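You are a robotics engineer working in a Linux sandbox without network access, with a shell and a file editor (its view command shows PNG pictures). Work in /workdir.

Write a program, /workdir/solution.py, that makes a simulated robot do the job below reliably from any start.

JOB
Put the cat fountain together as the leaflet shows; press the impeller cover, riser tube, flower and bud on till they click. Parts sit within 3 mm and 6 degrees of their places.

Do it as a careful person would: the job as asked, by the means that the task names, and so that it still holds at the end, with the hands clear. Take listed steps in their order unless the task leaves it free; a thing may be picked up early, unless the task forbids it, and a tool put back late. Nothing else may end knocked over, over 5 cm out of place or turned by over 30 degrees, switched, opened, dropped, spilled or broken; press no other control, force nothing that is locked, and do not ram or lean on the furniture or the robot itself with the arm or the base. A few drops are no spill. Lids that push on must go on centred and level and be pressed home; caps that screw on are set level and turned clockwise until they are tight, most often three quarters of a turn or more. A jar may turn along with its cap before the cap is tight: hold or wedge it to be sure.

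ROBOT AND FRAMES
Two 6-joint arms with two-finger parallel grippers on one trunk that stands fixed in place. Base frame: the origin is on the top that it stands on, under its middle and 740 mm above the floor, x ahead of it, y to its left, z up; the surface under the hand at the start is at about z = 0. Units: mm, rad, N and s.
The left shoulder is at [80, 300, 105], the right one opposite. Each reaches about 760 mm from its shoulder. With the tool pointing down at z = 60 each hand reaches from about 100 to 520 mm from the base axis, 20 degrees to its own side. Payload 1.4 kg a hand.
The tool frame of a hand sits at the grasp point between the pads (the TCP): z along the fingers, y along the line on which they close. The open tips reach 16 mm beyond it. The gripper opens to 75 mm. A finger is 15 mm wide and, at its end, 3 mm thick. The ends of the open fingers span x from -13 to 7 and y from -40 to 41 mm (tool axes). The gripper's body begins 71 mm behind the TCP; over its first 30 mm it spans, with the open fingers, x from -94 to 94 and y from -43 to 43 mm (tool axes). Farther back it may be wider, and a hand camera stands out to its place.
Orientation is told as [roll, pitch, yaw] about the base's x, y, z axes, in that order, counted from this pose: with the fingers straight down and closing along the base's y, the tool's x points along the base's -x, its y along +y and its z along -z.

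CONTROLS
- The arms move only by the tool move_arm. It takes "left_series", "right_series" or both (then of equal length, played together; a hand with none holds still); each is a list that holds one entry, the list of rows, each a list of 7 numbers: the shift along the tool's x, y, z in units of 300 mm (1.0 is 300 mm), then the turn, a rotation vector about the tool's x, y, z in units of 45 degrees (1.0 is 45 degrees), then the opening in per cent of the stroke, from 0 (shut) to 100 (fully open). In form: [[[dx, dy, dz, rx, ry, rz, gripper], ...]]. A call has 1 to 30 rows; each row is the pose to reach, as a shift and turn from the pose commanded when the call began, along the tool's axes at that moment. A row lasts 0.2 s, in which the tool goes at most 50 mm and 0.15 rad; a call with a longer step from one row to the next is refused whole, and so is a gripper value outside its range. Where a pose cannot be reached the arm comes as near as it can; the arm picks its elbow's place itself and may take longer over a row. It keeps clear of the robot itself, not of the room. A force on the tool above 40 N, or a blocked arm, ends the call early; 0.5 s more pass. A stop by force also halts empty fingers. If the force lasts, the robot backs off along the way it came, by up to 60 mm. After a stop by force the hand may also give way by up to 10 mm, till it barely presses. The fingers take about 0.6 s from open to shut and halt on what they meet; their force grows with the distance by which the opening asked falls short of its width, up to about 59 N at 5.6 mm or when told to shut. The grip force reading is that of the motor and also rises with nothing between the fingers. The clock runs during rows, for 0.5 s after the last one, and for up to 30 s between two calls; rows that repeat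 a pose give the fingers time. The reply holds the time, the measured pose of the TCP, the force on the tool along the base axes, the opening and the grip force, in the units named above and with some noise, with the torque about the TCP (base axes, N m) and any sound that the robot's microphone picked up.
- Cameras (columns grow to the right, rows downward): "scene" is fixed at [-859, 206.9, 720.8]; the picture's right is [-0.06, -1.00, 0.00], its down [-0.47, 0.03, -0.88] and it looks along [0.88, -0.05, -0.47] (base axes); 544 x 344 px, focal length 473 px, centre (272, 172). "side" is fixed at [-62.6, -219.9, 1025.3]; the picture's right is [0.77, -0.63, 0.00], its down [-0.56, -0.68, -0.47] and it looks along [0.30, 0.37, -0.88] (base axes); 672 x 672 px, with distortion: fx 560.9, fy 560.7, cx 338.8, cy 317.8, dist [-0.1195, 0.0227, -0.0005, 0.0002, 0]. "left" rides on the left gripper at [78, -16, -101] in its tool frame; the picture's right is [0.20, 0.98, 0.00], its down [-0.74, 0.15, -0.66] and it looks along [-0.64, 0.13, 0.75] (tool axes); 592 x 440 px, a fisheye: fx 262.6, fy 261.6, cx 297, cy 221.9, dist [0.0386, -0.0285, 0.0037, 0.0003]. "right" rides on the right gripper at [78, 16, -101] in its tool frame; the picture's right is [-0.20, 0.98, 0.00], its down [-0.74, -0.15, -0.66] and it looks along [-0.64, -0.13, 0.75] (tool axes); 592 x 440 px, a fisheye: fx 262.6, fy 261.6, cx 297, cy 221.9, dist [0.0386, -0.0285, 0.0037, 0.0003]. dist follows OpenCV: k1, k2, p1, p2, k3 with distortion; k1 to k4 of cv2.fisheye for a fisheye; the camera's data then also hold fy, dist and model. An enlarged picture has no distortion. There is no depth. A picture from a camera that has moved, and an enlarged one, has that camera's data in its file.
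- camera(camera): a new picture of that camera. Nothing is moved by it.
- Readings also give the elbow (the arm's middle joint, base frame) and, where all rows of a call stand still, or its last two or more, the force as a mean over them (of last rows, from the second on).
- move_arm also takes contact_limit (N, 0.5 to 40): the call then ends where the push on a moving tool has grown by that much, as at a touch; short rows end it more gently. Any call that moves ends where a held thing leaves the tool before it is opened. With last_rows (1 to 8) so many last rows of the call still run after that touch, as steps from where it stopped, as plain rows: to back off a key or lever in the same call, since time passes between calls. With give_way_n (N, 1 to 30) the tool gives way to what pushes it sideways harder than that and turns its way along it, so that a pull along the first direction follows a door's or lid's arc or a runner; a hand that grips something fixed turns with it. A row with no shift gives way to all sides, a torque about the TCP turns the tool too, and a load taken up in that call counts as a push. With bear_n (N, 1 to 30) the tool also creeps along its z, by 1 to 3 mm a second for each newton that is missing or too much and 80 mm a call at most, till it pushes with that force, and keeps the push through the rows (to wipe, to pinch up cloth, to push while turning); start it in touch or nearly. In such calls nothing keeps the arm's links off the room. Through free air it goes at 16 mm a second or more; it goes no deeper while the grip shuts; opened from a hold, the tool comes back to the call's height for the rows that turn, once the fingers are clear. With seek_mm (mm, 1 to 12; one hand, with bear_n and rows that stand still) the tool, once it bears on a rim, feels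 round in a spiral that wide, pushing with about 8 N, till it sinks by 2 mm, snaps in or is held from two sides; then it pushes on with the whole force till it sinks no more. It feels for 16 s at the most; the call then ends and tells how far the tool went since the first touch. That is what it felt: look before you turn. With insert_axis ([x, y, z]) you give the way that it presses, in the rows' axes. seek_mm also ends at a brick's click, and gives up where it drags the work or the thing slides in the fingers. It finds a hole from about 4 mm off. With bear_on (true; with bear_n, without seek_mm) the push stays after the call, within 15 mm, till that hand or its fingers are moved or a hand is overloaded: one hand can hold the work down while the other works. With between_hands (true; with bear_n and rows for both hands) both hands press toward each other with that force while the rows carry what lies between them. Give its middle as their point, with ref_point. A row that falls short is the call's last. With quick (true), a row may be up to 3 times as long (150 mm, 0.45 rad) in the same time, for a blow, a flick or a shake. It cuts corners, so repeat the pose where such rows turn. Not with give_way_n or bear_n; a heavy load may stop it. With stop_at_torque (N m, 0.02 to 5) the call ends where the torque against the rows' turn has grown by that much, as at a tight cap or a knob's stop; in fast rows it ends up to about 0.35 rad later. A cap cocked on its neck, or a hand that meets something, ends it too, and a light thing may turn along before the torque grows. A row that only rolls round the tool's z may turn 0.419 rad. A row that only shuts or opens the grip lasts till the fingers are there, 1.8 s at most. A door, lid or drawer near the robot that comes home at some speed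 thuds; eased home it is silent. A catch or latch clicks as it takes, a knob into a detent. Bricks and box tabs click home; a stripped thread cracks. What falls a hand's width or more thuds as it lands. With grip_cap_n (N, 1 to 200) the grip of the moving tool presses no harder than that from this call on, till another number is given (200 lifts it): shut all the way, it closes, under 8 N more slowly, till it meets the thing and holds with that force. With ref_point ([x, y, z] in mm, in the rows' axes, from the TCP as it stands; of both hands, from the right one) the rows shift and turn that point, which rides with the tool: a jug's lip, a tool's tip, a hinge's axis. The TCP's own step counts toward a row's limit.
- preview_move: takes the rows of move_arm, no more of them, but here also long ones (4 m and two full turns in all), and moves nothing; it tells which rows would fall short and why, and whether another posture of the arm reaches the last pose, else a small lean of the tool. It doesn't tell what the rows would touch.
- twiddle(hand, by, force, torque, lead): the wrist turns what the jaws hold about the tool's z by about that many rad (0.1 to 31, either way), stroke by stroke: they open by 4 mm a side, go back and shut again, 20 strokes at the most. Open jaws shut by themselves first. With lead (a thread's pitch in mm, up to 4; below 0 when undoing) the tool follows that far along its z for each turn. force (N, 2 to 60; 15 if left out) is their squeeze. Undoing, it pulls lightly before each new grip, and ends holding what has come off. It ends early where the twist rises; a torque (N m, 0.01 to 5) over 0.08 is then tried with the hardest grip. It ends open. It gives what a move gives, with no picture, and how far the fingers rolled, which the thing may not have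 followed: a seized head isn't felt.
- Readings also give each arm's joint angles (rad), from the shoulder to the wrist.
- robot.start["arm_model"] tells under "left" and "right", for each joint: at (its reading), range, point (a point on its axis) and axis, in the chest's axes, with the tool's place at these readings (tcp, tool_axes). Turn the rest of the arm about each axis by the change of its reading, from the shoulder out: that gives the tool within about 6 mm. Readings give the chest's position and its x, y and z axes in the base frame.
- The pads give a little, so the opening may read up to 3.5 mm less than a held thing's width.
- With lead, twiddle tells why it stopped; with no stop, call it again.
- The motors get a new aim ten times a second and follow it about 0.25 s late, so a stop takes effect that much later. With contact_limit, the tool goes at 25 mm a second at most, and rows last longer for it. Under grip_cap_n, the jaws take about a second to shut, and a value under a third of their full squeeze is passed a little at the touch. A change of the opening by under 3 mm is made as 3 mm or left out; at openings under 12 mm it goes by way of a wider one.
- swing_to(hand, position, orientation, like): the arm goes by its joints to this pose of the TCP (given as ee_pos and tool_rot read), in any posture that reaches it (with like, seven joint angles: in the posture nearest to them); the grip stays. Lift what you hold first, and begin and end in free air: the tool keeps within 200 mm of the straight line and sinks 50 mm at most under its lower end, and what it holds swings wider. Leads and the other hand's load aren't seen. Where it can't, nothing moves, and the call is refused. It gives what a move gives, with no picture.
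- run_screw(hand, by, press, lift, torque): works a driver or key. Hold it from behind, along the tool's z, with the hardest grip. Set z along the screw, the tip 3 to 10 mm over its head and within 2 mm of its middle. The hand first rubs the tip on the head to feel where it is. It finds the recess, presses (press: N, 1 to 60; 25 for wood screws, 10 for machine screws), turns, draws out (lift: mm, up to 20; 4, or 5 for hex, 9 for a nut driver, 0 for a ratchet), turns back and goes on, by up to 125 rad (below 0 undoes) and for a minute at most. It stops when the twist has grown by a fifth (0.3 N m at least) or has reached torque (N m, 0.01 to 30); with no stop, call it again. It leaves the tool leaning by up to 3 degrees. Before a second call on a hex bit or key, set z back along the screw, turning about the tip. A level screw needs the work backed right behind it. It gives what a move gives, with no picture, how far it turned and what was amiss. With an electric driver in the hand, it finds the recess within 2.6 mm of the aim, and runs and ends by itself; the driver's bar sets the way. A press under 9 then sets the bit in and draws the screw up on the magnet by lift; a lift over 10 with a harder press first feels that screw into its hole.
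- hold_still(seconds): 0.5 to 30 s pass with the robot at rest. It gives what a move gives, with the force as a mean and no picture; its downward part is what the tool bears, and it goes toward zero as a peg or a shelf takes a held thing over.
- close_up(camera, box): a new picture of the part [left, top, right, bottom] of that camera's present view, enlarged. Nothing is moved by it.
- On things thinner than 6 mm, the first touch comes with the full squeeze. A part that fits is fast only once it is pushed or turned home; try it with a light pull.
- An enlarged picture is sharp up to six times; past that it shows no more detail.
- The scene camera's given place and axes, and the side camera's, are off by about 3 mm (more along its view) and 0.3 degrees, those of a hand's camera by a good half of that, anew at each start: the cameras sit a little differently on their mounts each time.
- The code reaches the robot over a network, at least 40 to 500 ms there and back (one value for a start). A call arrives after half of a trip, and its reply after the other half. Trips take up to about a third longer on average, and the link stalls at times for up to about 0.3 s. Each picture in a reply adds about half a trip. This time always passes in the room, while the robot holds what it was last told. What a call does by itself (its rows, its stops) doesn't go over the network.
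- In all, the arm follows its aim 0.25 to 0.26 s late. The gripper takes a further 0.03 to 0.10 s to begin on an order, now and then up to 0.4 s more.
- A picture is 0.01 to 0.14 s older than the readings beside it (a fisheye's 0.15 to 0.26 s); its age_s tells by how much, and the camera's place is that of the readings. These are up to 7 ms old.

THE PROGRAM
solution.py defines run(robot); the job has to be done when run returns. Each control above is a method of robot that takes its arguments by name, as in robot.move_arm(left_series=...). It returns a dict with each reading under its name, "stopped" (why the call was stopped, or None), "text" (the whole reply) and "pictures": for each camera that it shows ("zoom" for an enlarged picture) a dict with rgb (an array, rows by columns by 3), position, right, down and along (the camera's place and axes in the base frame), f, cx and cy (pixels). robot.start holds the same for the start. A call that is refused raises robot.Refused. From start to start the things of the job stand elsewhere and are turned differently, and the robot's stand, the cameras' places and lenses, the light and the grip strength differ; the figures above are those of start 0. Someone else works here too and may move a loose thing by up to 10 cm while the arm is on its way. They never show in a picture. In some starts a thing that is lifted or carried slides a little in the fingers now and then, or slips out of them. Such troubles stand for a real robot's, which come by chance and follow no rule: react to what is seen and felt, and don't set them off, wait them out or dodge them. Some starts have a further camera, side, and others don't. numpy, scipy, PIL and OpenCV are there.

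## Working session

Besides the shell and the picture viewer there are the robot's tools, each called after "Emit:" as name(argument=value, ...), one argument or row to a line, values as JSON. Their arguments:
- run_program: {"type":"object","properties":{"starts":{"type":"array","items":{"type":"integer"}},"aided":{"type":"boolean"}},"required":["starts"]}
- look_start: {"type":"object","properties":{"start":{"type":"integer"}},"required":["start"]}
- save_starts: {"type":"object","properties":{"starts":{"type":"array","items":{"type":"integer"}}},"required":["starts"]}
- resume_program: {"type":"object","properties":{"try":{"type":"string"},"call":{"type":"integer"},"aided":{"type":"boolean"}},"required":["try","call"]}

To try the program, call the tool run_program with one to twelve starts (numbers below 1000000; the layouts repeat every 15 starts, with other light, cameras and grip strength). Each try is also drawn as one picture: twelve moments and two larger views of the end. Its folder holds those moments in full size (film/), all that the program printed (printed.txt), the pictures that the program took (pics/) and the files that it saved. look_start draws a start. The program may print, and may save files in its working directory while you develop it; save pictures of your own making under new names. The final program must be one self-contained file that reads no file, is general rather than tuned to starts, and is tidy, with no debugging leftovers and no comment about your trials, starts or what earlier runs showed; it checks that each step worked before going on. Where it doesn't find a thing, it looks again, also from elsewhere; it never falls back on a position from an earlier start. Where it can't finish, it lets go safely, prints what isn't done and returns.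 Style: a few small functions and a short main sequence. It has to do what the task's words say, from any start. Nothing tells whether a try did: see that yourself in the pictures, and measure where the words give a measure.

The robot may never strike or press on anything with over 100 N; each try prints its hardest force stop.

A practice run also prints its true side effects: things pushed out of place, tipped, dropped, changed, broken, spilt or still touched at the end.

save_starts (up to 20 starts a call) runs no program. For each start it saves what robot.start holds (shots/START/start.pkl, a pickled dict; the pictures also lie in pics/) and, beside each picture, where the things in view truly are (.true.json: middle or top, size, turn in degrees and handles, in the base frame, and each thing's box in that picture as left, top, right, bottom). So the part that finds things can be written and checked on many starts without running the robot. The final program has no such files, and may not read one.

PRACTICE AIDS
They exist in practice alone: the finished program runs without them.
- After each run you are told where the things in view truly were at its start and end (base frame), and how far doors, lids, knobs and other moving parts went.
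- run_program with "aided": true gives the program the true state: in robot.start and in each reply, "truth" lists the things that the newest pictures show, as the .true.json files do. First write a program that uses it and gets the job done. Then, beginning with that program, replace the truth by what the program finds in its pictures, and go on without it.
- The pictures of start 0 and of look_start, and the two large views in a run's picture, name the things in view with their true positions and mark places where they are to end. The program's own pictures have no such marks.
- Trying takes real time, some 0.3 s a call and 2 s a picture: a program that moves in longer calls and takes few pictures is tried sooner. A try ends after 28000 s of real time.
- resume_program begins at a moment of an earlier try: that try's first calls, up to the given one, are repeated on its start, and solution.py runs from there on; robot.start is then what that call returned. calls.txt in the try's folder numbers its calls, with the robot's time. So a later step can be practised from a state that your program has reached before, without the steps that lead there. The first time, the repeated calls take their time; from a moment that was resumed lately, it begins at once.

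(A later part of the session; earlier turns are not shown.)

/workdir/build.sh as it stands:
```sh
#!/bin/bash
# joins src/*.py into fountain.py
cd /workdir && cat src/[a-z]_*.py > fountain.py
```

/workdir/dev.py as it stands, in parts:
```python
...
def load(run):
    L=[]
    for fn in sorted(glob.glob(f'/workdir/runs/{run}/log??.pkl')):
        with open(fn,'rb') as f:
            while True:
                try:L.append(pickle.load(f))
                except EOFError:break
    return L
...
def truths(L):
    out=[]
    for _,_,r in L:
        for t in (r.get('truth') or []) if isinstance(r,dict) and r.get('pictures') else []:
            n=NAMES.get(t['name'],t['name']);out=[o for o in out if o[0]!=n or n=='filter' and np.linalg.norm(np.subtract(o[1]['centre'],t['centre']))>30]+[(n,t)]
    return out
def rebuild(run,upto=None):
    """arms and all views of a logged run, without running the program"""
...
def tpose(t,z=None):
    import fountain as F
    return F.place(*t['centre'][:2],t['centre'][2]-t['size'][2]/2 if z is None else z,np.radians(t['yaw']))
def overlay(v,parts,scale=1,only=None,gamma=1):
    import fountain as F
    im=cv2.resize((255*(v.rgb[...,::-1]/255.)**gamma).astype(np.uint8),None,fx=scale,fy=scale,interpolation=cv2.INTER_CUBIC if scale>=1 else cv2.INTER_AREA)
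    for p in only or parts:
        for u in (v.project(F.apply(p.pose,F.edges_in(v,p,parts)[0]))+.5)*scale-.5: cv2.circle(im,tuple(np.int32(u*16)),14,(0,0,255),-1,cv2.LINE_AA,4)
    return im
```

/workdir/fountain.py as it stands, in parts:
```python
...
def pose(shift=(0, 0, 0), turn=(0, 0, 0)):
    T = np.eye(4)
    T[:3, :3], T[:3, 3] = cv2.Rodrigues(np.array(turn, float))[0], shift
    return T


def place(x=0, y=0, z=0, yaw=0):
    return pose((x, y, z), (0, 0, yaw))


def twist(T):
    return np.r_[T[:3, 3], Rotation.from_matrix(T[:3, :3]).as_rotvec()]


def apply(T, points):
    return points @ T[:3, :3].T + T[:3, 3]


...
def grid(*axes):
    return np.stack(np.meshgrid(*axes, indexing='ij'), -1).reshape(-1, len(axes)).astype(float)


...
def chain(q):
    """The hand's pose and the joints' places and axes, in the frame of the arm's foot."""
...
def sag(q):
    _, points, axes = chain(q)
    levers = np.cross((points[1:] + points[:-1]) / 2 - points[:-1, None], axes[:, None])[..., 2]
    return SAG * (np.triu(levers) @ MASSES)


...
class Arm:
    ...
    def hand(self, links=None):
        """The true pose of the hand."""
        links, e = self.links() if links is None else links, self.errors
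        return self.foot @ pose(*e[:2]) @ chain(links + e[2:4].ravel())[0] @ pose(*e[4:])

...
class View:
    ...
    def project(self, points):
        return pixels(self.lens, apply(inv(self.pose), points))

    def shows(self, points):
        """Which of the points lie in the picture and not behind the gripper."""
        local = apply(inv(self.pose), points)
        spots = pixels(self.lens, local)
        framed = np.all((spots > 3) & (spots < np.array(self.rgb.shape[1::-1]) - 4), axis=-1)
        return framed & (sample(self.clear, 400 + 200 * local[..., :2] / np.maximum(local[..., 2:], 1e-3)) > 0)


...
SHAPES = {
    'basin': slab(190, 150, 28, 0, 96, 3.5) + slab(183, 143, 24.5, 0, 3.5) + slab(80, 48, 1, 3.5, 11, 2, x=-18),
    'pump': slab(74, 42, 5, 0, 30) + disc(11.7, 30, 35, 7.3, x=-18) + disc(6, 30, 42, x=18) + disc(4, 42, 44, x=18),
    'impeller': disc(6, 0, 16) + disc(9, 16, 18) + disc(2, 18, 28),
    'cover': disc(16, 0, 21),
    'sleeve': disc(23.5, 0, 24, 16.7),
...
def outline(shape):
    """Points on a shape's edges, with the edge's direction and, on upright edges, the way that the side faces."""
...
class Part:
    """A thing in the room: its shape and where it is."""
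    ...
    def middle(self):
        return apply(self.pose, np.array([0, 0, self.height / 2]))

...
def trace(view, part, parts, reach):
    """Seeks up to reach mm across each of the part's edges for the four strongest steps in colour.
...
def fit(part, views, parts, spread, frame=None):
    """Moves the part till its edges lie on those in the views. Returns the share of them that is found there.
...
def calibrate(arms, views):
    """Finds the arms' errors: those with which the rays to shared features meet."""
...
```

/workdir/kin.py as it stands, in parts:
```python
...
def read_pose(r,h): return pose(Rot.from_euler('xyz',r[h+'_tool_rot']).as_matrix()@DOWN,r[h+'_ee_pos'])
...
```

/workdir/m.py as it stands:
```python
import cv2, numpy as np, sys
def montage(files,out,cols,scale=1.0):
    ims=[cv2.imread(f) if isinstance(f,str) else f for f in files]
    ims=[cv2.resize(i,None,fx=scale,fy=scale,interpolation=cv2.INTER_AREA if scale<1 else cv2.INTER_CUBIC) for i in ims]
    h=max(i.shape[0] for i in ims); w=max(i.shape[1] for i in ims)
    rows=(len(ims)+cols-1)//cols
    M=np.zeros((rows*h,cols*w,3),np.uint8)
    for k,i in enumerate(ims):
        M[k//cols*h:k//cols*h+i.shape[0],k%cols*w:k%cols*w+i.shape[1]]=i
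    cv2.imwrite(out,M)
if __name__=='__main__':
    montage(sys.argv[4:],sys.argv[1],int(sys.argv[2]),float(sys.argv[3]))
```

```bash
cd /workdir && cat > t4.py <<'E'
from fountain import *
import dev,sys,pickle,os
from m import montage
run='013_start42';R,A,V=dev.rebuild(run)
if not os.path.exists('c42.pkl'):calibrate(A,V[:20]);pickle.dump([a.errors for a in A],open('c42.pkl','wb'))
for a,e in zip(A,pickle.load(open('c42.pkl','rb'))):a.errors=e
for v in V:v.pose=v.arm.hand(v.links)@v.arm.mount
P=[Part(n,dev.tpose(t)) for n,t in dev.truths(R.L) if n in SHAPES];tag=dict(l.split() for l in open(f'runs/{run}/out.txt'));ims=[]
def crop(v,p,S=440):
    u=v.project(apply(p.pose,p.outline[0]));c=(u.min(0)+u.max(0))/2;s=S/(np.ptp(u,axis=0).max()*1.12)
    return cv2.getRectSubPix(dev.overlay(v,P,s,[p],.6 if p.kind=='pump' else 1),(S,S),tuple(c*s))
if __name__=='__main__':
  for k in sys.argv[1:]:
    Z=[v for v in V if tag.get(str(v.n))==k];p=max([p for p in P if p.kind==k],key=lambda p:Z[0].shows(p.middle()[None])[0])
    fit(p,V[:20],P,(5,5,5,0,0,3));T=p.pose
    for v in Z: p.pose=T;q=fit(p,[v],P,(2,2,2,1,1,3));print(k,round(q,2),twist(inv(T)@p.pose)*[1,1,1,57,57,57]);ims.append(crop(v,p))
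  montage(ims,'v/a.png',3)
E
python3 t4.py basin deck dish
```

```text
basin 0.22 [-2.94 -1.93  0.71  0.19 -0.95 -0.66]
basin 0.29 [ 0.48 -3.09 -2.27  0.48 -0.59  1.71]
basin 0.31 [-1.94 -0.85  1.42  1.65 -0.84  1.69]
deck 0.63 [ 0.36 -1.22  1.3  -0.69  0.17 -0.2 ]
deck 0.7 [-0.23 -1.64  0.51 -0.71 -0.01 -0.12]
dish 0.73 [-1.08 -0.13  1.46 -0.32 -0.58  0.24]
dish 0.67 [-1.9  -1.17  1.   -1.16 -0.46  0.31]
```

View /workdir/v/a.png

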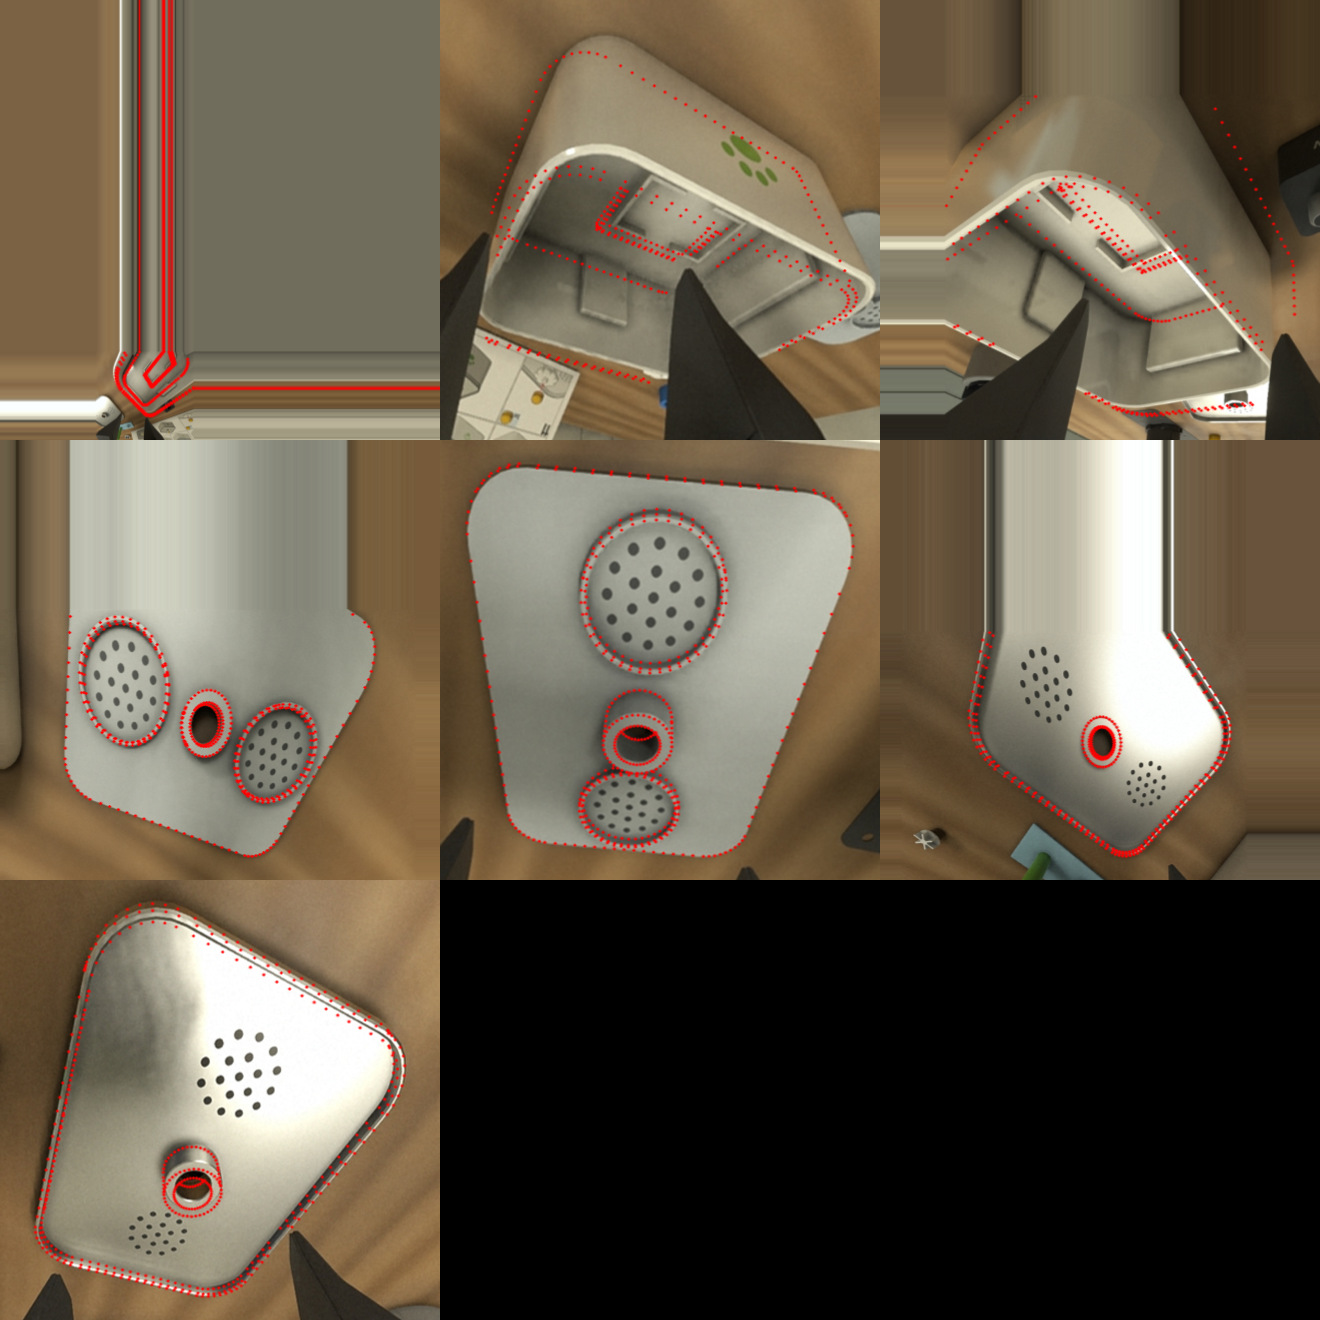

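```bash
cd /workdir && cat > t5.py <<'E'
from t4 import *
last=None
for k,(n,kw,r) in enumerate(R.L):
    for t in r.get('truth') or []:
        if t['name']=='fountain basin' and t['centre']!=last:last=t['centre'];print(k,last,R.L[k-1][2].get('time_s'),R.L[k-1][2].get('left_ee_pos'))
print({n:t['size'] for n,t in dev.truths(R.L)})
E
python3 t5.py; sed -i 's/fit(p,V\[:20\],P,(5,5,5,0,0,3));T=p.pose/fit(p,Z,P,(5,5,5,0,0,3));T=p.pose/; s/S=440/S=330/; s/a.png.,3/a.png'"'"',5/' t4.py; python3 t4.py pump impeller cover flower bud stand filter| tail -30
```

```text
0 [245.0, 77.0, 48.0] 242.7 [250.1, 320.3, 229.9]
47 [258.0, 134.0, 48.0] 80.9 [251.1, 318.4, 228.5]
{'basin': [190.0, 150.0, 96.0], 'pump': [74.0, 42.0, 44.0], 'impeller': [20.0, 20.0, 28.0], 'sleeve': [47.0, 47.0, 24.0], 'deck': [179.0, 139.0, 22.0], 'filter': [49.0, 49.0, 16.0], 'dish': [194.0, 154.0, 25.0], 'cover': [32.0, 32.0, 21.0], 'tube': [18.0, 18.0, 94.0], 'flower': [52.0, 52.0, 29.0], 'bud': [23.0, 23.0, 18.0], 'stand': [130.0, 60.0, 24.0], 'leaflet': [420.0, 193.0, 265.0]}
pump 0.54 [ 1.26  1.31  0.11  0.02 -0.46 -0.09]
pump 0.55 [ 1.02  0.37  0.84 -0.    0.03 -0.37]
pump 0.44 [ 0.23  0.53 -0.43 -0.12 -0.76 -0.24]
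impeller 0.44 [ 0.44  0.13 -0.09  0.2   0.54  0.05]
impeller 0.43 [-0.37  0.79  0.67  0.2  -0.57 -0.03]
impeller 0.41 [-0.35 -0.58  0.2  -0.39  0.42 -0.07]
cover 0.74 [-2.28  4.78 -3.7  -0.27 -0.09  0.39]
cover 0.7 [-0.43  3.44 -3.76 -0.8  -0.82  0.34]
cover 0.55 [ 0.27  4.31 -0.66 -0.88  0.47  0.37]
flower 0.1 [ 0.29 -0.17  0.4   0.13  0.13 -1.07]
flower 0.11 [ 0.18 -1.39 -0.24  0.07 -0.42  0.28]
flower 0.13 [-0.6  -1.69  0.45  0.54 -0.27 -2.18]
bud 0.39 [-0.01  0.12  0.91  0.3   0.02  0.01]
stand 0.49 [ 1.29  0.09 -2.56 -0.23  0.7   0.1 ]
stand 0.61 [-0.84 -1.49 -2.4  -0.3   0.28  0.23]
stand 0.48 [ 2.88  1.23 -1.56 -1.12 -0.13 -0.14]
filter 0.71 [ 0.56 -0.55 -1.85 -0.36  0.08  0.18]
filter 0.65 [ 1.6   1.89 -0.47 -0.13  0.32 -0.26]
filter 0.65 [-0.74 -1.33 -1.17  0.19  0.69 -0.44]
filter 0 [-0.  0.  0.  0.  0. -0.]
filter 0 [-0.  0.  0.  0.  0. -0.]
filter 0 [-0.  0.  0.  0.  0. -0.]
```

View /workdir/v/a.png

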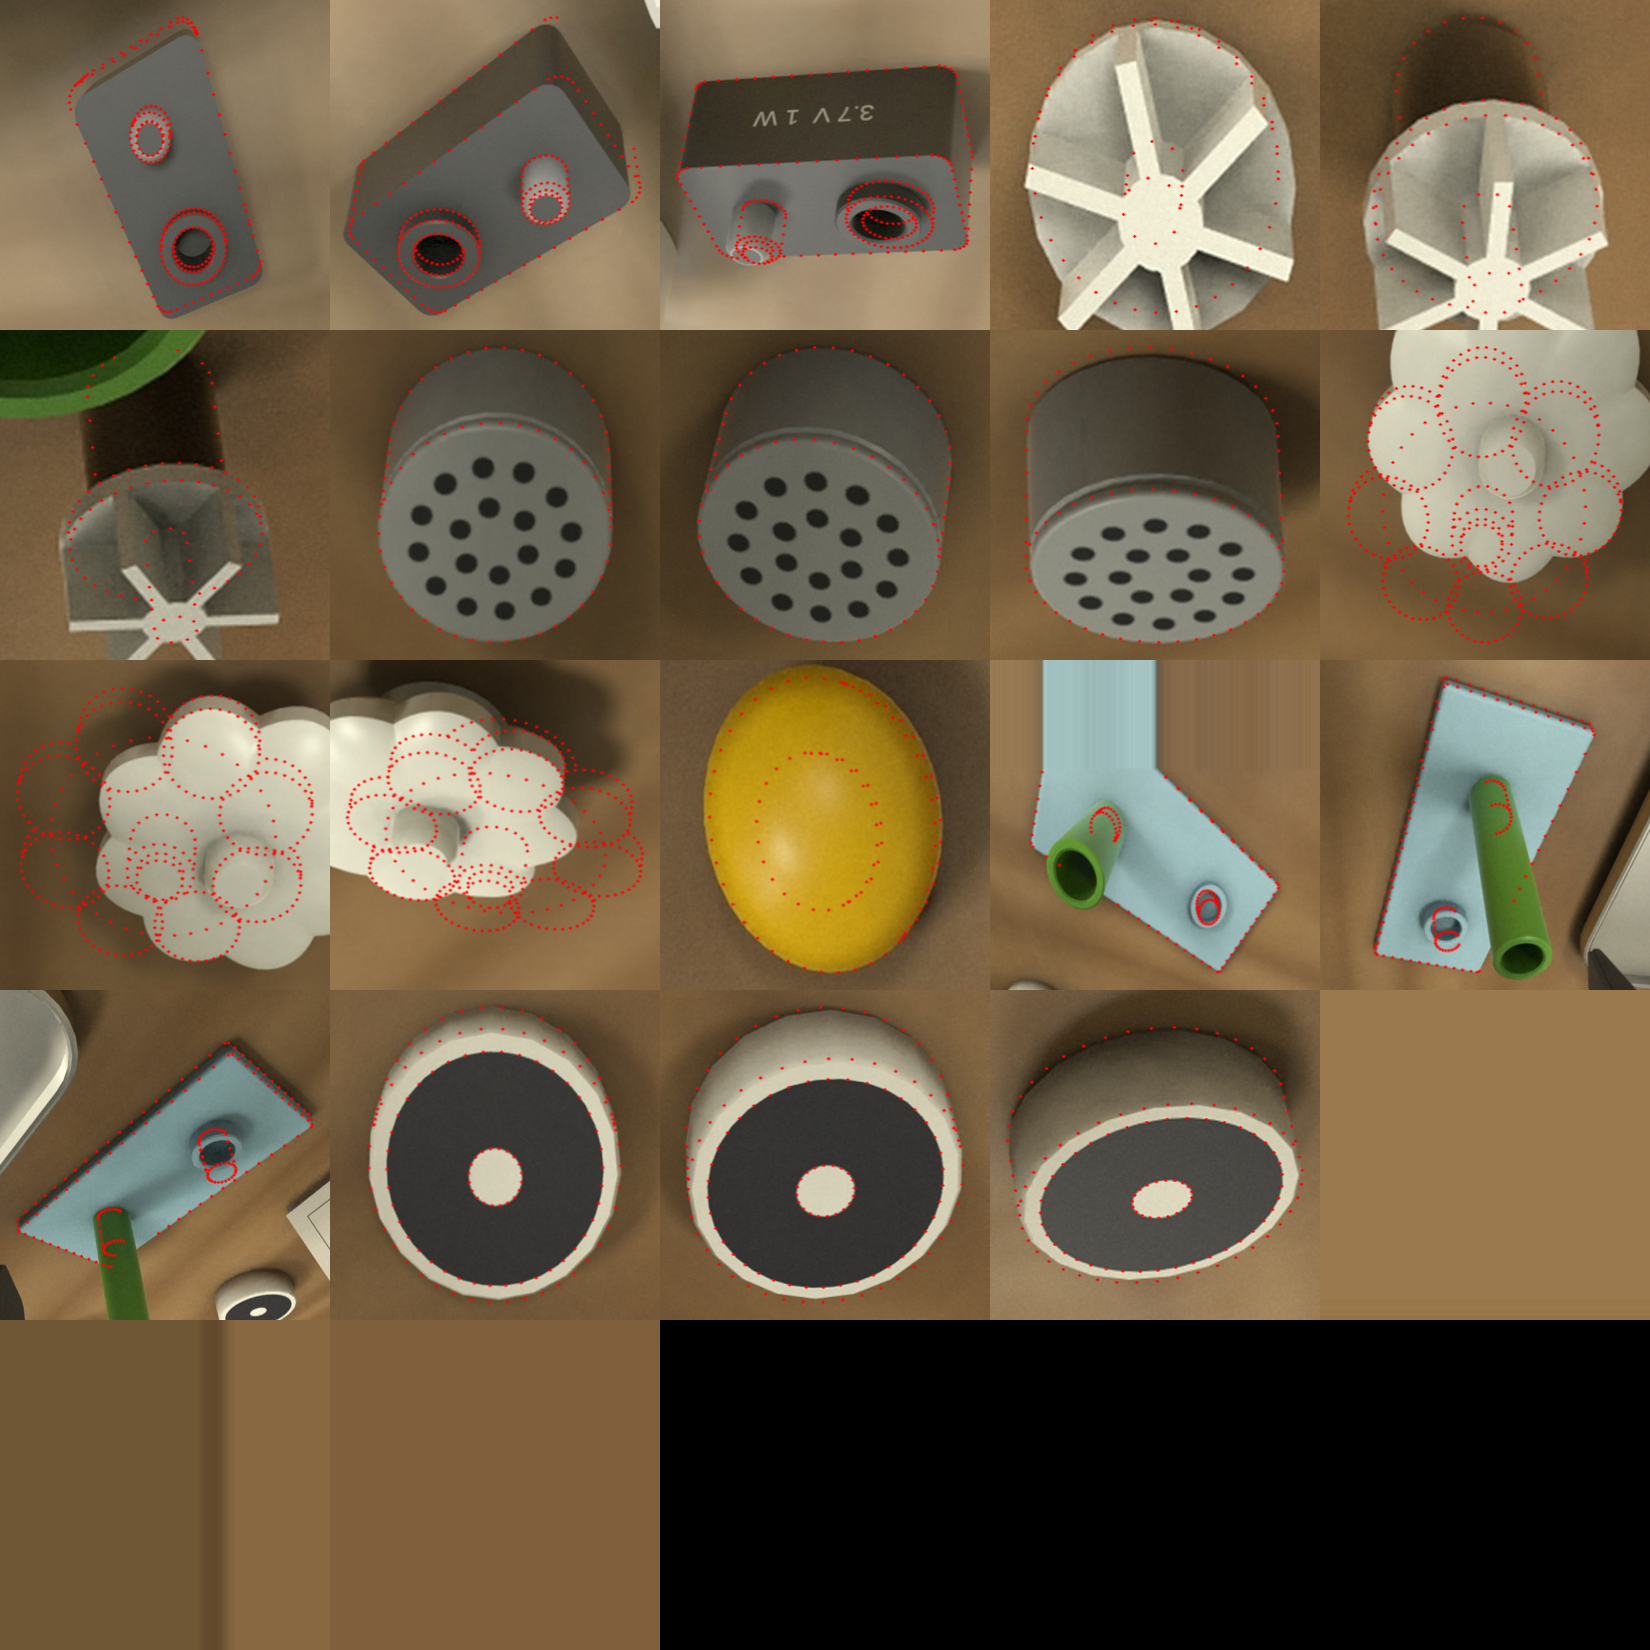

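```bash
cd /workdir
cat > t6.py <<'E'
# per-view true camera poses from edges with parts at their true places
from fountain import *
import dev,glob,os,time,pickle
def adj(T): return np.array([twist(T@pose(*(1e-4*e).reshape(2,3))@inv(T))*1e4 for e in np.eye(6)]).T
sizes=np.repeat([12,.02,.04,.06,3,.02],3);OUT={}
for run,E in pickle.load(open('cal.pkl','rb')).items():
    R,A,V=dev.rebuild(run)
    for a,e in zip(A,E):a.errors=e
    def upd():
        for v in V:v.pose=v.arm.hand(v.links)@v.arm.mount
    G=inv(pose((3,0,3),(0,-.02,0)))
    for a in A:a.errors[:2]=twist(inv(a.foot)@inv(G)@a.foot@pose(*a.errors[:2])).reshape(2,3)
    upd();P=[Part(n,dev.tpose(t,6 if n=='tube' else 0)) for n,t in dev.truths(R.L[:1]+R.L[45:0:-1]) if n in SHAPES];U=[p for p in P if p.kind not in('flower','dish','impeller','bud')];T0=[p.pose for p in U];T=np.array(T0)[:,:3,3]
    for p in U:fit(p,[v for v in V if v.shows(p.middle()[None])[0]],P,(6,6,3,0,0,2))
    X=np.array([p.pose[:3,3] for p in U]);w=np.ones(len(U))
    for it in range(5):
        a,b=np.average(T,0,w),np.average(X,0,w);r=Rotation.align_vectors(T-a,X-b,w)[0];e=r.apply(X-b)+a-T;w=1/(4+norm(e,axis=1)**2)
    G=pose(a-r.apply(b),r.as_rotvec())
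    for a in A:a.errors[:2]=twist(inv(a.foot)@G@a.foot@pose(*a.errors[:2])).reshape(2,3)
    for p,t in zip(U,T0):p.pose=t
    for reach in(10,5,3,2):
        upd();D=[]
        for v in V:
            tr=[(trace(v,p,P,reach),adj(inv(p.pose)@v.pose)) for p in U];J=np.vstack([t[0]@B for t,B in tr]);o,wt,px=[np.concatenate([t[k] for t,B in tr]) for k in(1,2,3)]
            x=np.zeros(6);pr=np.diag(1/np.array([3,3,3,.01,.01,.01])**2)
            for b in np.geomspace(reach/2,.4,15):
                wd=np.hypot(b,.5*px);s=wt/(1+((o-(J@x)[:,None])/(2*wd[:,None]))**2)**2;t=o[np.arange(len(o)),s.argmax(1)];W=s.max(1)/wd**2/15;H=J.T@(W[:,None]*J);x=inv(H+pr)@J.T@(W*t)
            D.append((v.arm.name,v.links,v.pose@pose(x[:3],x[3:]),H,len(o),v.n))
        for a in A:
            def f(x):
                a.errors=(x*sizes).reshape(6,3);return np.concatenate([np.linalg.cholesky(inv(inv(H+np.eye(6)*1e-6)+np.diag(np.array([.4,.4,.4,.001,.001,.001])**2))).T@twist(inv(C)@a.hand(l)@a.mount) for n,l,C,H,_,_ in D if n==a.name]+[x])
            from scipy.optimize import least_squares
            s=least_squares(f,a.errors.ravel()/sizes,loss='soft_l1',max_nfev=10);r=f(s.x)
            if reach==2:print(run[9:],a.name[0],'%.1f'%r[:60].std(),(a.errors*[[1],[57.3],[57.3],[57.3],[1],[57.3]]).ravel().round(1))
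    OUT[run]=D,[a.errors for a in A]
pickle.dump(OUT,open('poses.pkl','wb'))
E
time OMP_NUM_THREADS=1 python3 t6.py
```

```text
30 l 1.5 [-4.4 10.9 14.5  0.  -2.1 -0.  -0.1  1.1  2.  -2.5 -0.8 -0.7 -4.7 -1.1 -2.1  0.2  0.2 -0.2]
30 r 1.5 [ 4.8 -8.6  3.3  0.7 -1.6  0.1  0.4 -0.1  2.7 -2.   1.5  2.6 -2.4 -1.9  3.8 -0.4  0.   0. ]
31 l 1.7 [11.8  4.  -5.5  0.2 -0.9 -0.  -0.  -1.4 -1.2  4.  -0.3 -2.4  1.   3.4 -3.3 -0.2 -0.1  0. ]
31 r 1.2 [ 13.7 -12.  -14.9  -1.2  -3.6   0.3   1.2   2.5  -1.1   1.1  -0.7  -1.6  -0.6   3.1  10.2   0.1  -0.4   0.1]
32 l 1.3 [-8.4 -2.3 10.6  0.3 -2.6  0.2  1.   0.6  1.3 -2.2 -0.9  0.8  0.7 -3.3 -4.6  0.8  0.3 -0.2]
32 r 0.8 [ -1.4 -11.6   0.7   0.9  -2.2   0.    0.1   1.   -1.3   1.2   0.2  -0.2   0.    2.3  -3.8  -0.4  -0.    0.2]
33 l 1.5 [-5.5  6.  10.9 -0.6 -1.2  0.   0.1  2.1 -1.7  1.   0.9  1.4 -1.3 -1.8 -3.3  0.2 -0.3 -0. ]
33 r 1.2 [  2.1 -12.8  20.5  -0.1  -2.8   0.1   0.6   3.1   3.2  -0.5  -0.5  -1.1  -2.4   4.   -6.3  -0.5  -0.8   0.1]
34 l 1.4 [-25.9   5.9  15.2  -0.1  -0.6   0.1   0.2   1.3   1.1  -4.3   0.7   5.6  -5.8  -2.2  -0.    0.4  -0.4   0.1]
34 r 1.1 [ -3.  -12.8   0.2   0.8  -0.7  -0.3  -1.3   1.9  -3.3   3.5   2.1  -0.5  -1.5  -0.4  -3.4  -0.4   0.1  -0.1]
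35 l 1.7 [ 2.  -2.  19.1 -0.4 -2.2 -0.1 -0.4  2.   2.2 -0.1  2.5 -1.9 -5.8  0.6 -3.1  0.3 -0.3 -0.1]
35 r 0.8 [-1.4 -9.2 11.6  0.4 -0.9  0.1  0.5  0.1  1.  -1.2 -0.7  0.5 -4.2  0.2 -2.1 -0.2 -0.6  0.1]
36 l 1.4 [ -7.6  -0.7 -12.8   1.2  -0.6   0.3   1.3  -0.6  -2.9  -0.4  -0.7   1.   -6.9  -2.5   4.3   0.3  -0.6  -0.1]
36 r 1.6 [ 24.8  -9.2 -10.9  -0.2  -1.8   0.2   0.7   1.2  -0.3   3.6  -0.6  -5.3  -4.7   2.9  12.4  -0.8  -0.4  -0.1]
37 l 1.5 [ 13.5   2.2 -34.1  -1.5  -2.9  -0.   -0.1   5.3  -9.9   9.7  -0.5  -1.4   1.9  -9.9  -6.7   1.1   0.1  -0.6]
37 r 1.9 [ 20.3   4.7 -11.9  -0.9  -2.9  -0.2  -0.7   0.9  -3.    5.5   0.7  -1.    2.1   1.1 -10.4  -0.6  -1.    0. ]
38 l 1.2 [10.2  3.1 11.  -0.2 -1.4  0.1  0.4 -1.3  2.5 -0.7 -0.7 -2.6 -8.9  5.9  4.2 -0.5 -0.   0.1]
38 r 1.1 [-14.2 -12.7  23.3  -0.3  -2.    0.1   0.6   0.9   2.3  -4.2   1.1   1.2  -2.5   1.9  -3.5  -0.1  -0.6   0.3]
39 l 1.5 [-10.1  12.1  -5.2   1.   -0.5   0.1   0.3   0.8  -2.4  -1.9  -0.2   3.1  -5.9  12.3   5.6  -1.   -0.2   0.6]
39 r 1.3 [-1.5 -0.9 -5.1 -0.5 -0.8 -0.1 -0.6  0.6 -3.8  2.4  1.5  0.   1.5  1.6 -3.9 -0.2  0.3  0.2]
40 l 1.7 [ -3.5   8.4  18.3  -0.9  -2.    0.1   0.4   0.7   2.2  -0.5  -1.1  -0.5   1.3   0.6 -14.1   0.3   0.8   0. ]
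40 r 1.1 [-13.5  -8.   19.5  -0.5  -1.2  -0.1  -0.6  -0.8   3.8  -5.5   1.8   3.7 -11.3  -0.9   9.3   0.   -0.5   0.2]
43 l 1.4 [-12.   -8.    8.4   0.1  -1.7   0.    0.1   0.5   0.5  -1.8   1.7  -0.1  -3.7  -2.2  -0.7   0.5  -0.2  -0.2]
43 r 1.1 [-11.6  -6.8  13.3  -0.   -0.4  -0.   -0.2   1.   -3.8  -0.4   0.1   0.4  -7.2  -2.2 -11.6  -0.4  -0.9  -0.2]
44 l 1.7 [ 31.5   3.2 -17.5  -0.   -1.7  -0.1  -0.2  -2.2   2.1   2.5  -1.3   0.4  -0.6  10.   11.   -0.2  -0.3   0.4]
44 r 1.5 [10.9 -6.  -6.8 -0.7 -0.7  0.2  0.9  0.7  0.9 -1.1  0.2 -3.1 -5.2  0.1 31.   0.6  0.1 -0.2]
real	2m27.445s
user	2m26.203s
sys	0m1.162s
```

```bash
cd /workdir && cat > t7.py <<'E'
import fountain as F,dev,pickle,kin
from fountain import *
from scipy.optimize import least_squares
F.SAG=np.ones(6)*9.81e-3
for run in ('4','6','21'):
  d=pickle.load(open(f'runs/006_start{run}/ba.pkl','rb'));X=d['X'];n=np.bincount(d['pt'][d['good']],minlength=len(X));X=X[(n>=4)&(abs(X[:,2])<40)]
  S=grid(np.arange(-.04,.04,.001),np.arange(-.04,.04,.001));sc=[]
  for s in S:
      z=X[:,2]-X[:,:2]@s;sc.append((np.histogram(z,np.arange(-60,60,1.))[0]**2).sum())
  s=S[np.argmax(sc)];z=X[:,2]-X[:,:2]@s;print(run,'plane slope deg',np.degrees(s),np.histogram(z,np.arange(-12,40,1.))[0])
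  for h in ('left','right'):
    D=[]
    for l,C0,C,n in zip(d['log'],d['C0'],d['C'],d['cnt']):
        if n<130 or l['h']!=h:continue
        M=kin.read_pose(l['r'],h);q=kin.ik(M,h);B=place(60,300*kin.SIDE[h]);D.append((q,inv(B@chain(q)[0])@C0,inv(B)@C,sag(q),q-kin.ik(l['cmd'],h)))
    for name,use in dict(all=range(0,31),nobase=range(6,31),gear=range(0,37),gearnobase=range(6,37)).items():
        use=list(use)
        def f(y):
            x=np.zeros(37);x[use]=y;R=[]
            for q,X_,C,g,fr in D:
                T=pose(x[:3],x[3:6])@chain(q+x[12:18]+x[18:24]*g+x[24:30]*np.tanh(fr/.005)+x[31:37]*q)[0]@pose(x[6:9],x[9:12])@X_;T[:3,3]*=1+x[30]
                R.append(twist(inv(T)@C)*[1,1,1,300,300,300])
            return np.r_[np.ravel(R),y*1e-3]
        s=least_squares(f,np.zeros(len(use)),loss='soft_l1',x_scale='jac',max_nfev=10);x=np.zeros(37);x[use]=s.x;R=s.fun[:-len(use)].reshape(-1,6)
        print(' ',h[0],name,R[:,:3].std().round(2),np.degrees(R[:,3:].std()/300).round(3),'G',x[:3].round(),np.degrees(x[3:5]),'E',x[6:9].round(),'off',np.degrees(x[13:17]).round(1),'flex',np.degrees(x[19:24]),'play',np.degrees(x[24:30]),'s%.3f'%x[30],x[31:]*100 if 'gear' in name else '')
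E
OMP_NUM_THREADS=1 python3 t7.py
```

```text
4 plane slope deg [0.29 0.4 ] [ 3  1  1  2  0  0  5  5  8  3  8 10 15 31 29 24 20 14 19 12 13 14 16 34 13  9  9 12 13  8  9  5 11  8 15 12  7  6 10  3  5 13 11  5  2  5  5 12  4  2  2]
  l all 0.65 0.093 G [ 8. 10.  1.] [ 0.35 -1.28] E [ 0. -3.  1.] off [ 0.4 -1.5 -0.9 -0.1] flex [0.04 0.21 0.17 1.3  2.04] play [ 0.21 -0.03 -0.    0.06  0.13  0.07] s-0.012 
  l nobase 3.06 0.517 G [0. 0. 0.] [0. 0.] E [ 1. -2. -2.] off [-0.7 -1.7 -0.3  0.2] flex [ 0.07  0.14 -0.11 -1.72 -3.35] play [ 0.26  0.02 -0.09 -0.21  0.38 -0.02] s-0.012 
  l gear 0.68 0.087 G [ 8. 10.  1.] [ 0.31 -1.31] E [ 1. -3.  1.] off [-0.4  0.6 -1.2 -0.1] flex [ 0.2  -0.18 -0.04  1.57 -0.73] play [ 0.21 -0.01 -0.01  0.07  0.14  0.07] s-0.009 [ 0.07 -1.87 -0.17 -0.6   0.56 -0.13]
  l gearnobase 2.96 0.512 G [0. 0. 0.] [0. 0.] E [ 0. -2. -1.] off [-3.   0.5 -0.8  0.2] flex [ 0.64 -0.33 -0.53  4.01 -9.09] play [ 0.27 -0.03 -0.11 -0.25  0.39 -0.01] s-0.011 [-0.01 -6.93 -0.33 -0.93  3.14 -0.32]
  r all 0.38 0.058 G [ 9. 10. -3.] [ 0.21 -0.8 ] E [2. 2. 2.] off [-0.2 -0.4  2.3  2.1] flex [ 0.05  0.08  0.21  1.3  -0.18] play [0.2  0.04 0.02 0.05 0.11 0.06] s-0.015 
  r nobase 2.23 0.207 G [0. 0. 0.] [0. 0.] E [ 1.  1. -1.] off [-0.   1.6  0.6  1.4] flex [ 0.03 -0.29  0.93 -0.12 -1.64] play [ 0.25  0.05 -0.    0.12  0.08  0.04] s0.000 
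  r gear 0.38 0.061 G [ 9. 10. -4.] [ 0.14 -0.71] E [ 2. -0.  3.] off [-0.8  0.   2.3  2.2] flex [ 0.14  0.03 -0.09 -0.6   0.64] play [0.22 0.05 0.02 0.04 0.11 0.04] s-0.012 [ 0.08 -1.47 -0.5  -0.48 -0.78 -0.05]
  r gearnobase 2.07 0.222 G [0. 0. 0.] [0. 0.] E [3. 5. 0.] off [-1.3  3.3  0.5  1.4] flex [ 0.3  -0.58  0.4  -5.24 -2.53] play [ 0.22  0.07 -0.01  0.09  0.08  0.  ] s0.003 [-0.67 -3.49 -0.77 -0.69 -2.35 -0.03]
6 plane slope deg [-0.57 -0.29] [ 0  0  0  0  0  4  3  3  2  3  5  6  5 10 12 10 17 15 15 22 21 17 18 10 84 20 14 14  3  9 15 14 13 23  7 20 12  8 10 16  9 11 14 13 12  6 10  8  5  9  1]
  l all 1.07 0.118 G [-4.  1. -3.] [ 0.26 -0.64] E [-0. -0. -1.] off [-0.1 -0.5 -0.9  0.4] flex [ 0.01 -0.12 -0.78  0.26  2.  ] play [ 0.2  -0.04 -0.02  0.11  0.15  0.03] s-0.002 
  l nobase 2.53 0.209 G [0. 0. 0.] [0. 0.] E [-2. -2.  3.] off [-0.1 -0.5 -1.4  1.2] flex [ 0.02 -0.11 -0.41 -0.48  0.61] play [ 0.2  -0.04 -0.06  0.02  0.14  0.03] s-0.017 
  l gear 0.68 0.081 G [-3.  3.  2.] [ 0.42 -0.72] E [-2. -0.  2.] off [-0.5  0.8 -3.1  0.4] flex [ 0.16 -0.08  0.31  1.61 -1.25] play [0.23 0.04 0.03 0.05 0.09 0.05] s-0.006 [-0.12 -1.46 -0.25 -0.3  -0.35 -0.12]
  l gearnobase 2.1 0.219 G [0. 0. 0.] [0. 0.] E [-3.  1. 10.] off [-0.6  3.6 -3.4  1.3] flex [  0.17  -0.75  -0.42   2.86 -14.39] play [ 0.25  0.13  0.02 -0.05  0.14  0.01] s-0.015 [ 0.48 -1.49  0.09 -0.87  1.65 -0.78]
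  r all 0.4 0.054 G [21.  3. -7.] [ 0.06 -1.  ] E [1. 0. 5.] off [ 0.1 -0.8  3.5 -0.7] flex [ 0.04  0.15  0.18  1.68 -0.22] play [0.21 0.03 0.02 0.03 0.08 0.07] s-0.007 
  r nobase 3.05 0.209 G [0. 0. 0.] [0. 0.] E [ 3.  1. -4.] off [ 1.1 -1.7  2.7 -0.7] flex [-0.05  0.19  0.13 -1.2  -2.87] play [ 0.26  0.06  0.07 -0.01  0.12  0.1 ] s0.004 
  r gear 0.39 0.049 G [21.  3. -7.] [ 0.05 -0.98] E [1. 3. 5.] off [ 0.  -1.3  3.6 -0.7] flex [ 0.04  0.27  0.16 -0.19  1.8 ] play [0.22 0.03 0.02 0.03 0.08 0.07] s-0.007 [ 0.22 -0.15 -0.23  0.07 -0.69  0.11]
  r gearnobase 2.68 0.232 G [0. 0. 0.] [0. 0.] E [ 5.  1. -2.] off [-2.2  1.1  1.8 -0.7] flex [ 0.58 -0.05 -0.66 -6.08 -6.81] play [0.24 0.08 0.06 0.02 0.15 0.13] s0.013 [-1.09 -8.77 -2.44 -0.97 -2.22 -0.21]
21 plane slope deg [0.29 0.11] [ 1  1  5  5  1  5  3  2  8  5 18 15 22 20 25 17 20 27 19 12 20 19 86 10 12  8 11 12 17 17 19  9  7 15 11  5  7  7  9  8 11  2  4  2  4  6  7 11  6  0  1]
  l all 0.46 0.067 G [-4.  3.  4.] [ 0.39 -0.89] E [-1. -0.  0.] off [ 0.2 -0.5 -2.9  0.3] flex [0.05 0.15 0.38 1.59 0.35] play [0.22 0.02 0.02 0.01 0.1  0.05] s-0.006 
  l nobase 2.6 0.246 G [0. 0. 0.] [0. 0.] E [-3. -0. 12.] off [ 0.3  2.2 -3.1  1.3] flex [ 0.03 -0.48 -0.12 -1.31 -0.45] play [ 0.24  0.1   0.05 -0.02  0.1   0.04] s-0.015 
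  l gear 0.47 0.063 G [-5.  3. -0.] [ 0.36 -0.87] E [-0. -0.  1.] off [ 0.2 -0.4 -2.2  0.3] flex [ 0.05 -0.   -0.29 -0.78 -0.8 ] play [0.22 0.01 0.02 0.02 0.09 0.04] s-0.002 [-0.1  -0.52 -0.46 -0.96 -1.16 -0.12]
  l gearnobase 2.25 0.279 G [0. 0. 0.] [0. 0.] E [-3. -1. 10.] off [-0.7  3.1 -3.1  1.3] flex [  0.26  -0.73  -0.43   1.19 -14.18] play [ 0.23  0.11  0.04 -0.08  0.12 -0.  ] s-0.015 [ 0.79 -2.53  0.05 -1.32  1.42 -0.83]
  r all 1.33 0.235 G [7. 1. 1.] [-0.09 -0.15] E [ 3.  3. -0.] off [ 0.1  0.4  1.3 -0.5] flex [-0.01  0.07  1.17  0.91 -4.04] play [ 0.26  0.09  0.07 -0.03  0.05  0.09] s-0.000 
  r nobase 2.37 0.232 G [0. 0. 0.] [0. 0.] E [ 5.  2. -6.] off [ 0.3 -0.   2.3 -0.7] flex [-0.02 -0.02  0.48 -1.02 -3.54] play [0.27 0.05 0.03 0.   0.11 0.09] s0.009 
  r gear 1.3 0.226 G [7. 1. 1.] [-0.06 -0.17] E [3. 2. 0.] off [ 0.   0.4  1.2 -0.5] flex [  0.02   0.08   0.98   3.82 -11.58] play [ 0.26  0.08  0.01 -0.02  0.1   0.08] s0.001 [-0.34 -0.56 -0.64 -0.06  1.51 -0.68]
  r gearnobase 2.12 0.285 G [0. 0. 0.] [0. 0.] E [ 4.  2. -2.] off [ 0.2  0.2  1.  -0.5] flex [  0.06   0.05   0.74   3.56 -15.23] play [ 0.26  0.07  0.02 -0.01  0.13  0.11] s0.009 [-0.94 -1.8  -1.15 -0.33  1.52 -0.74]
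```

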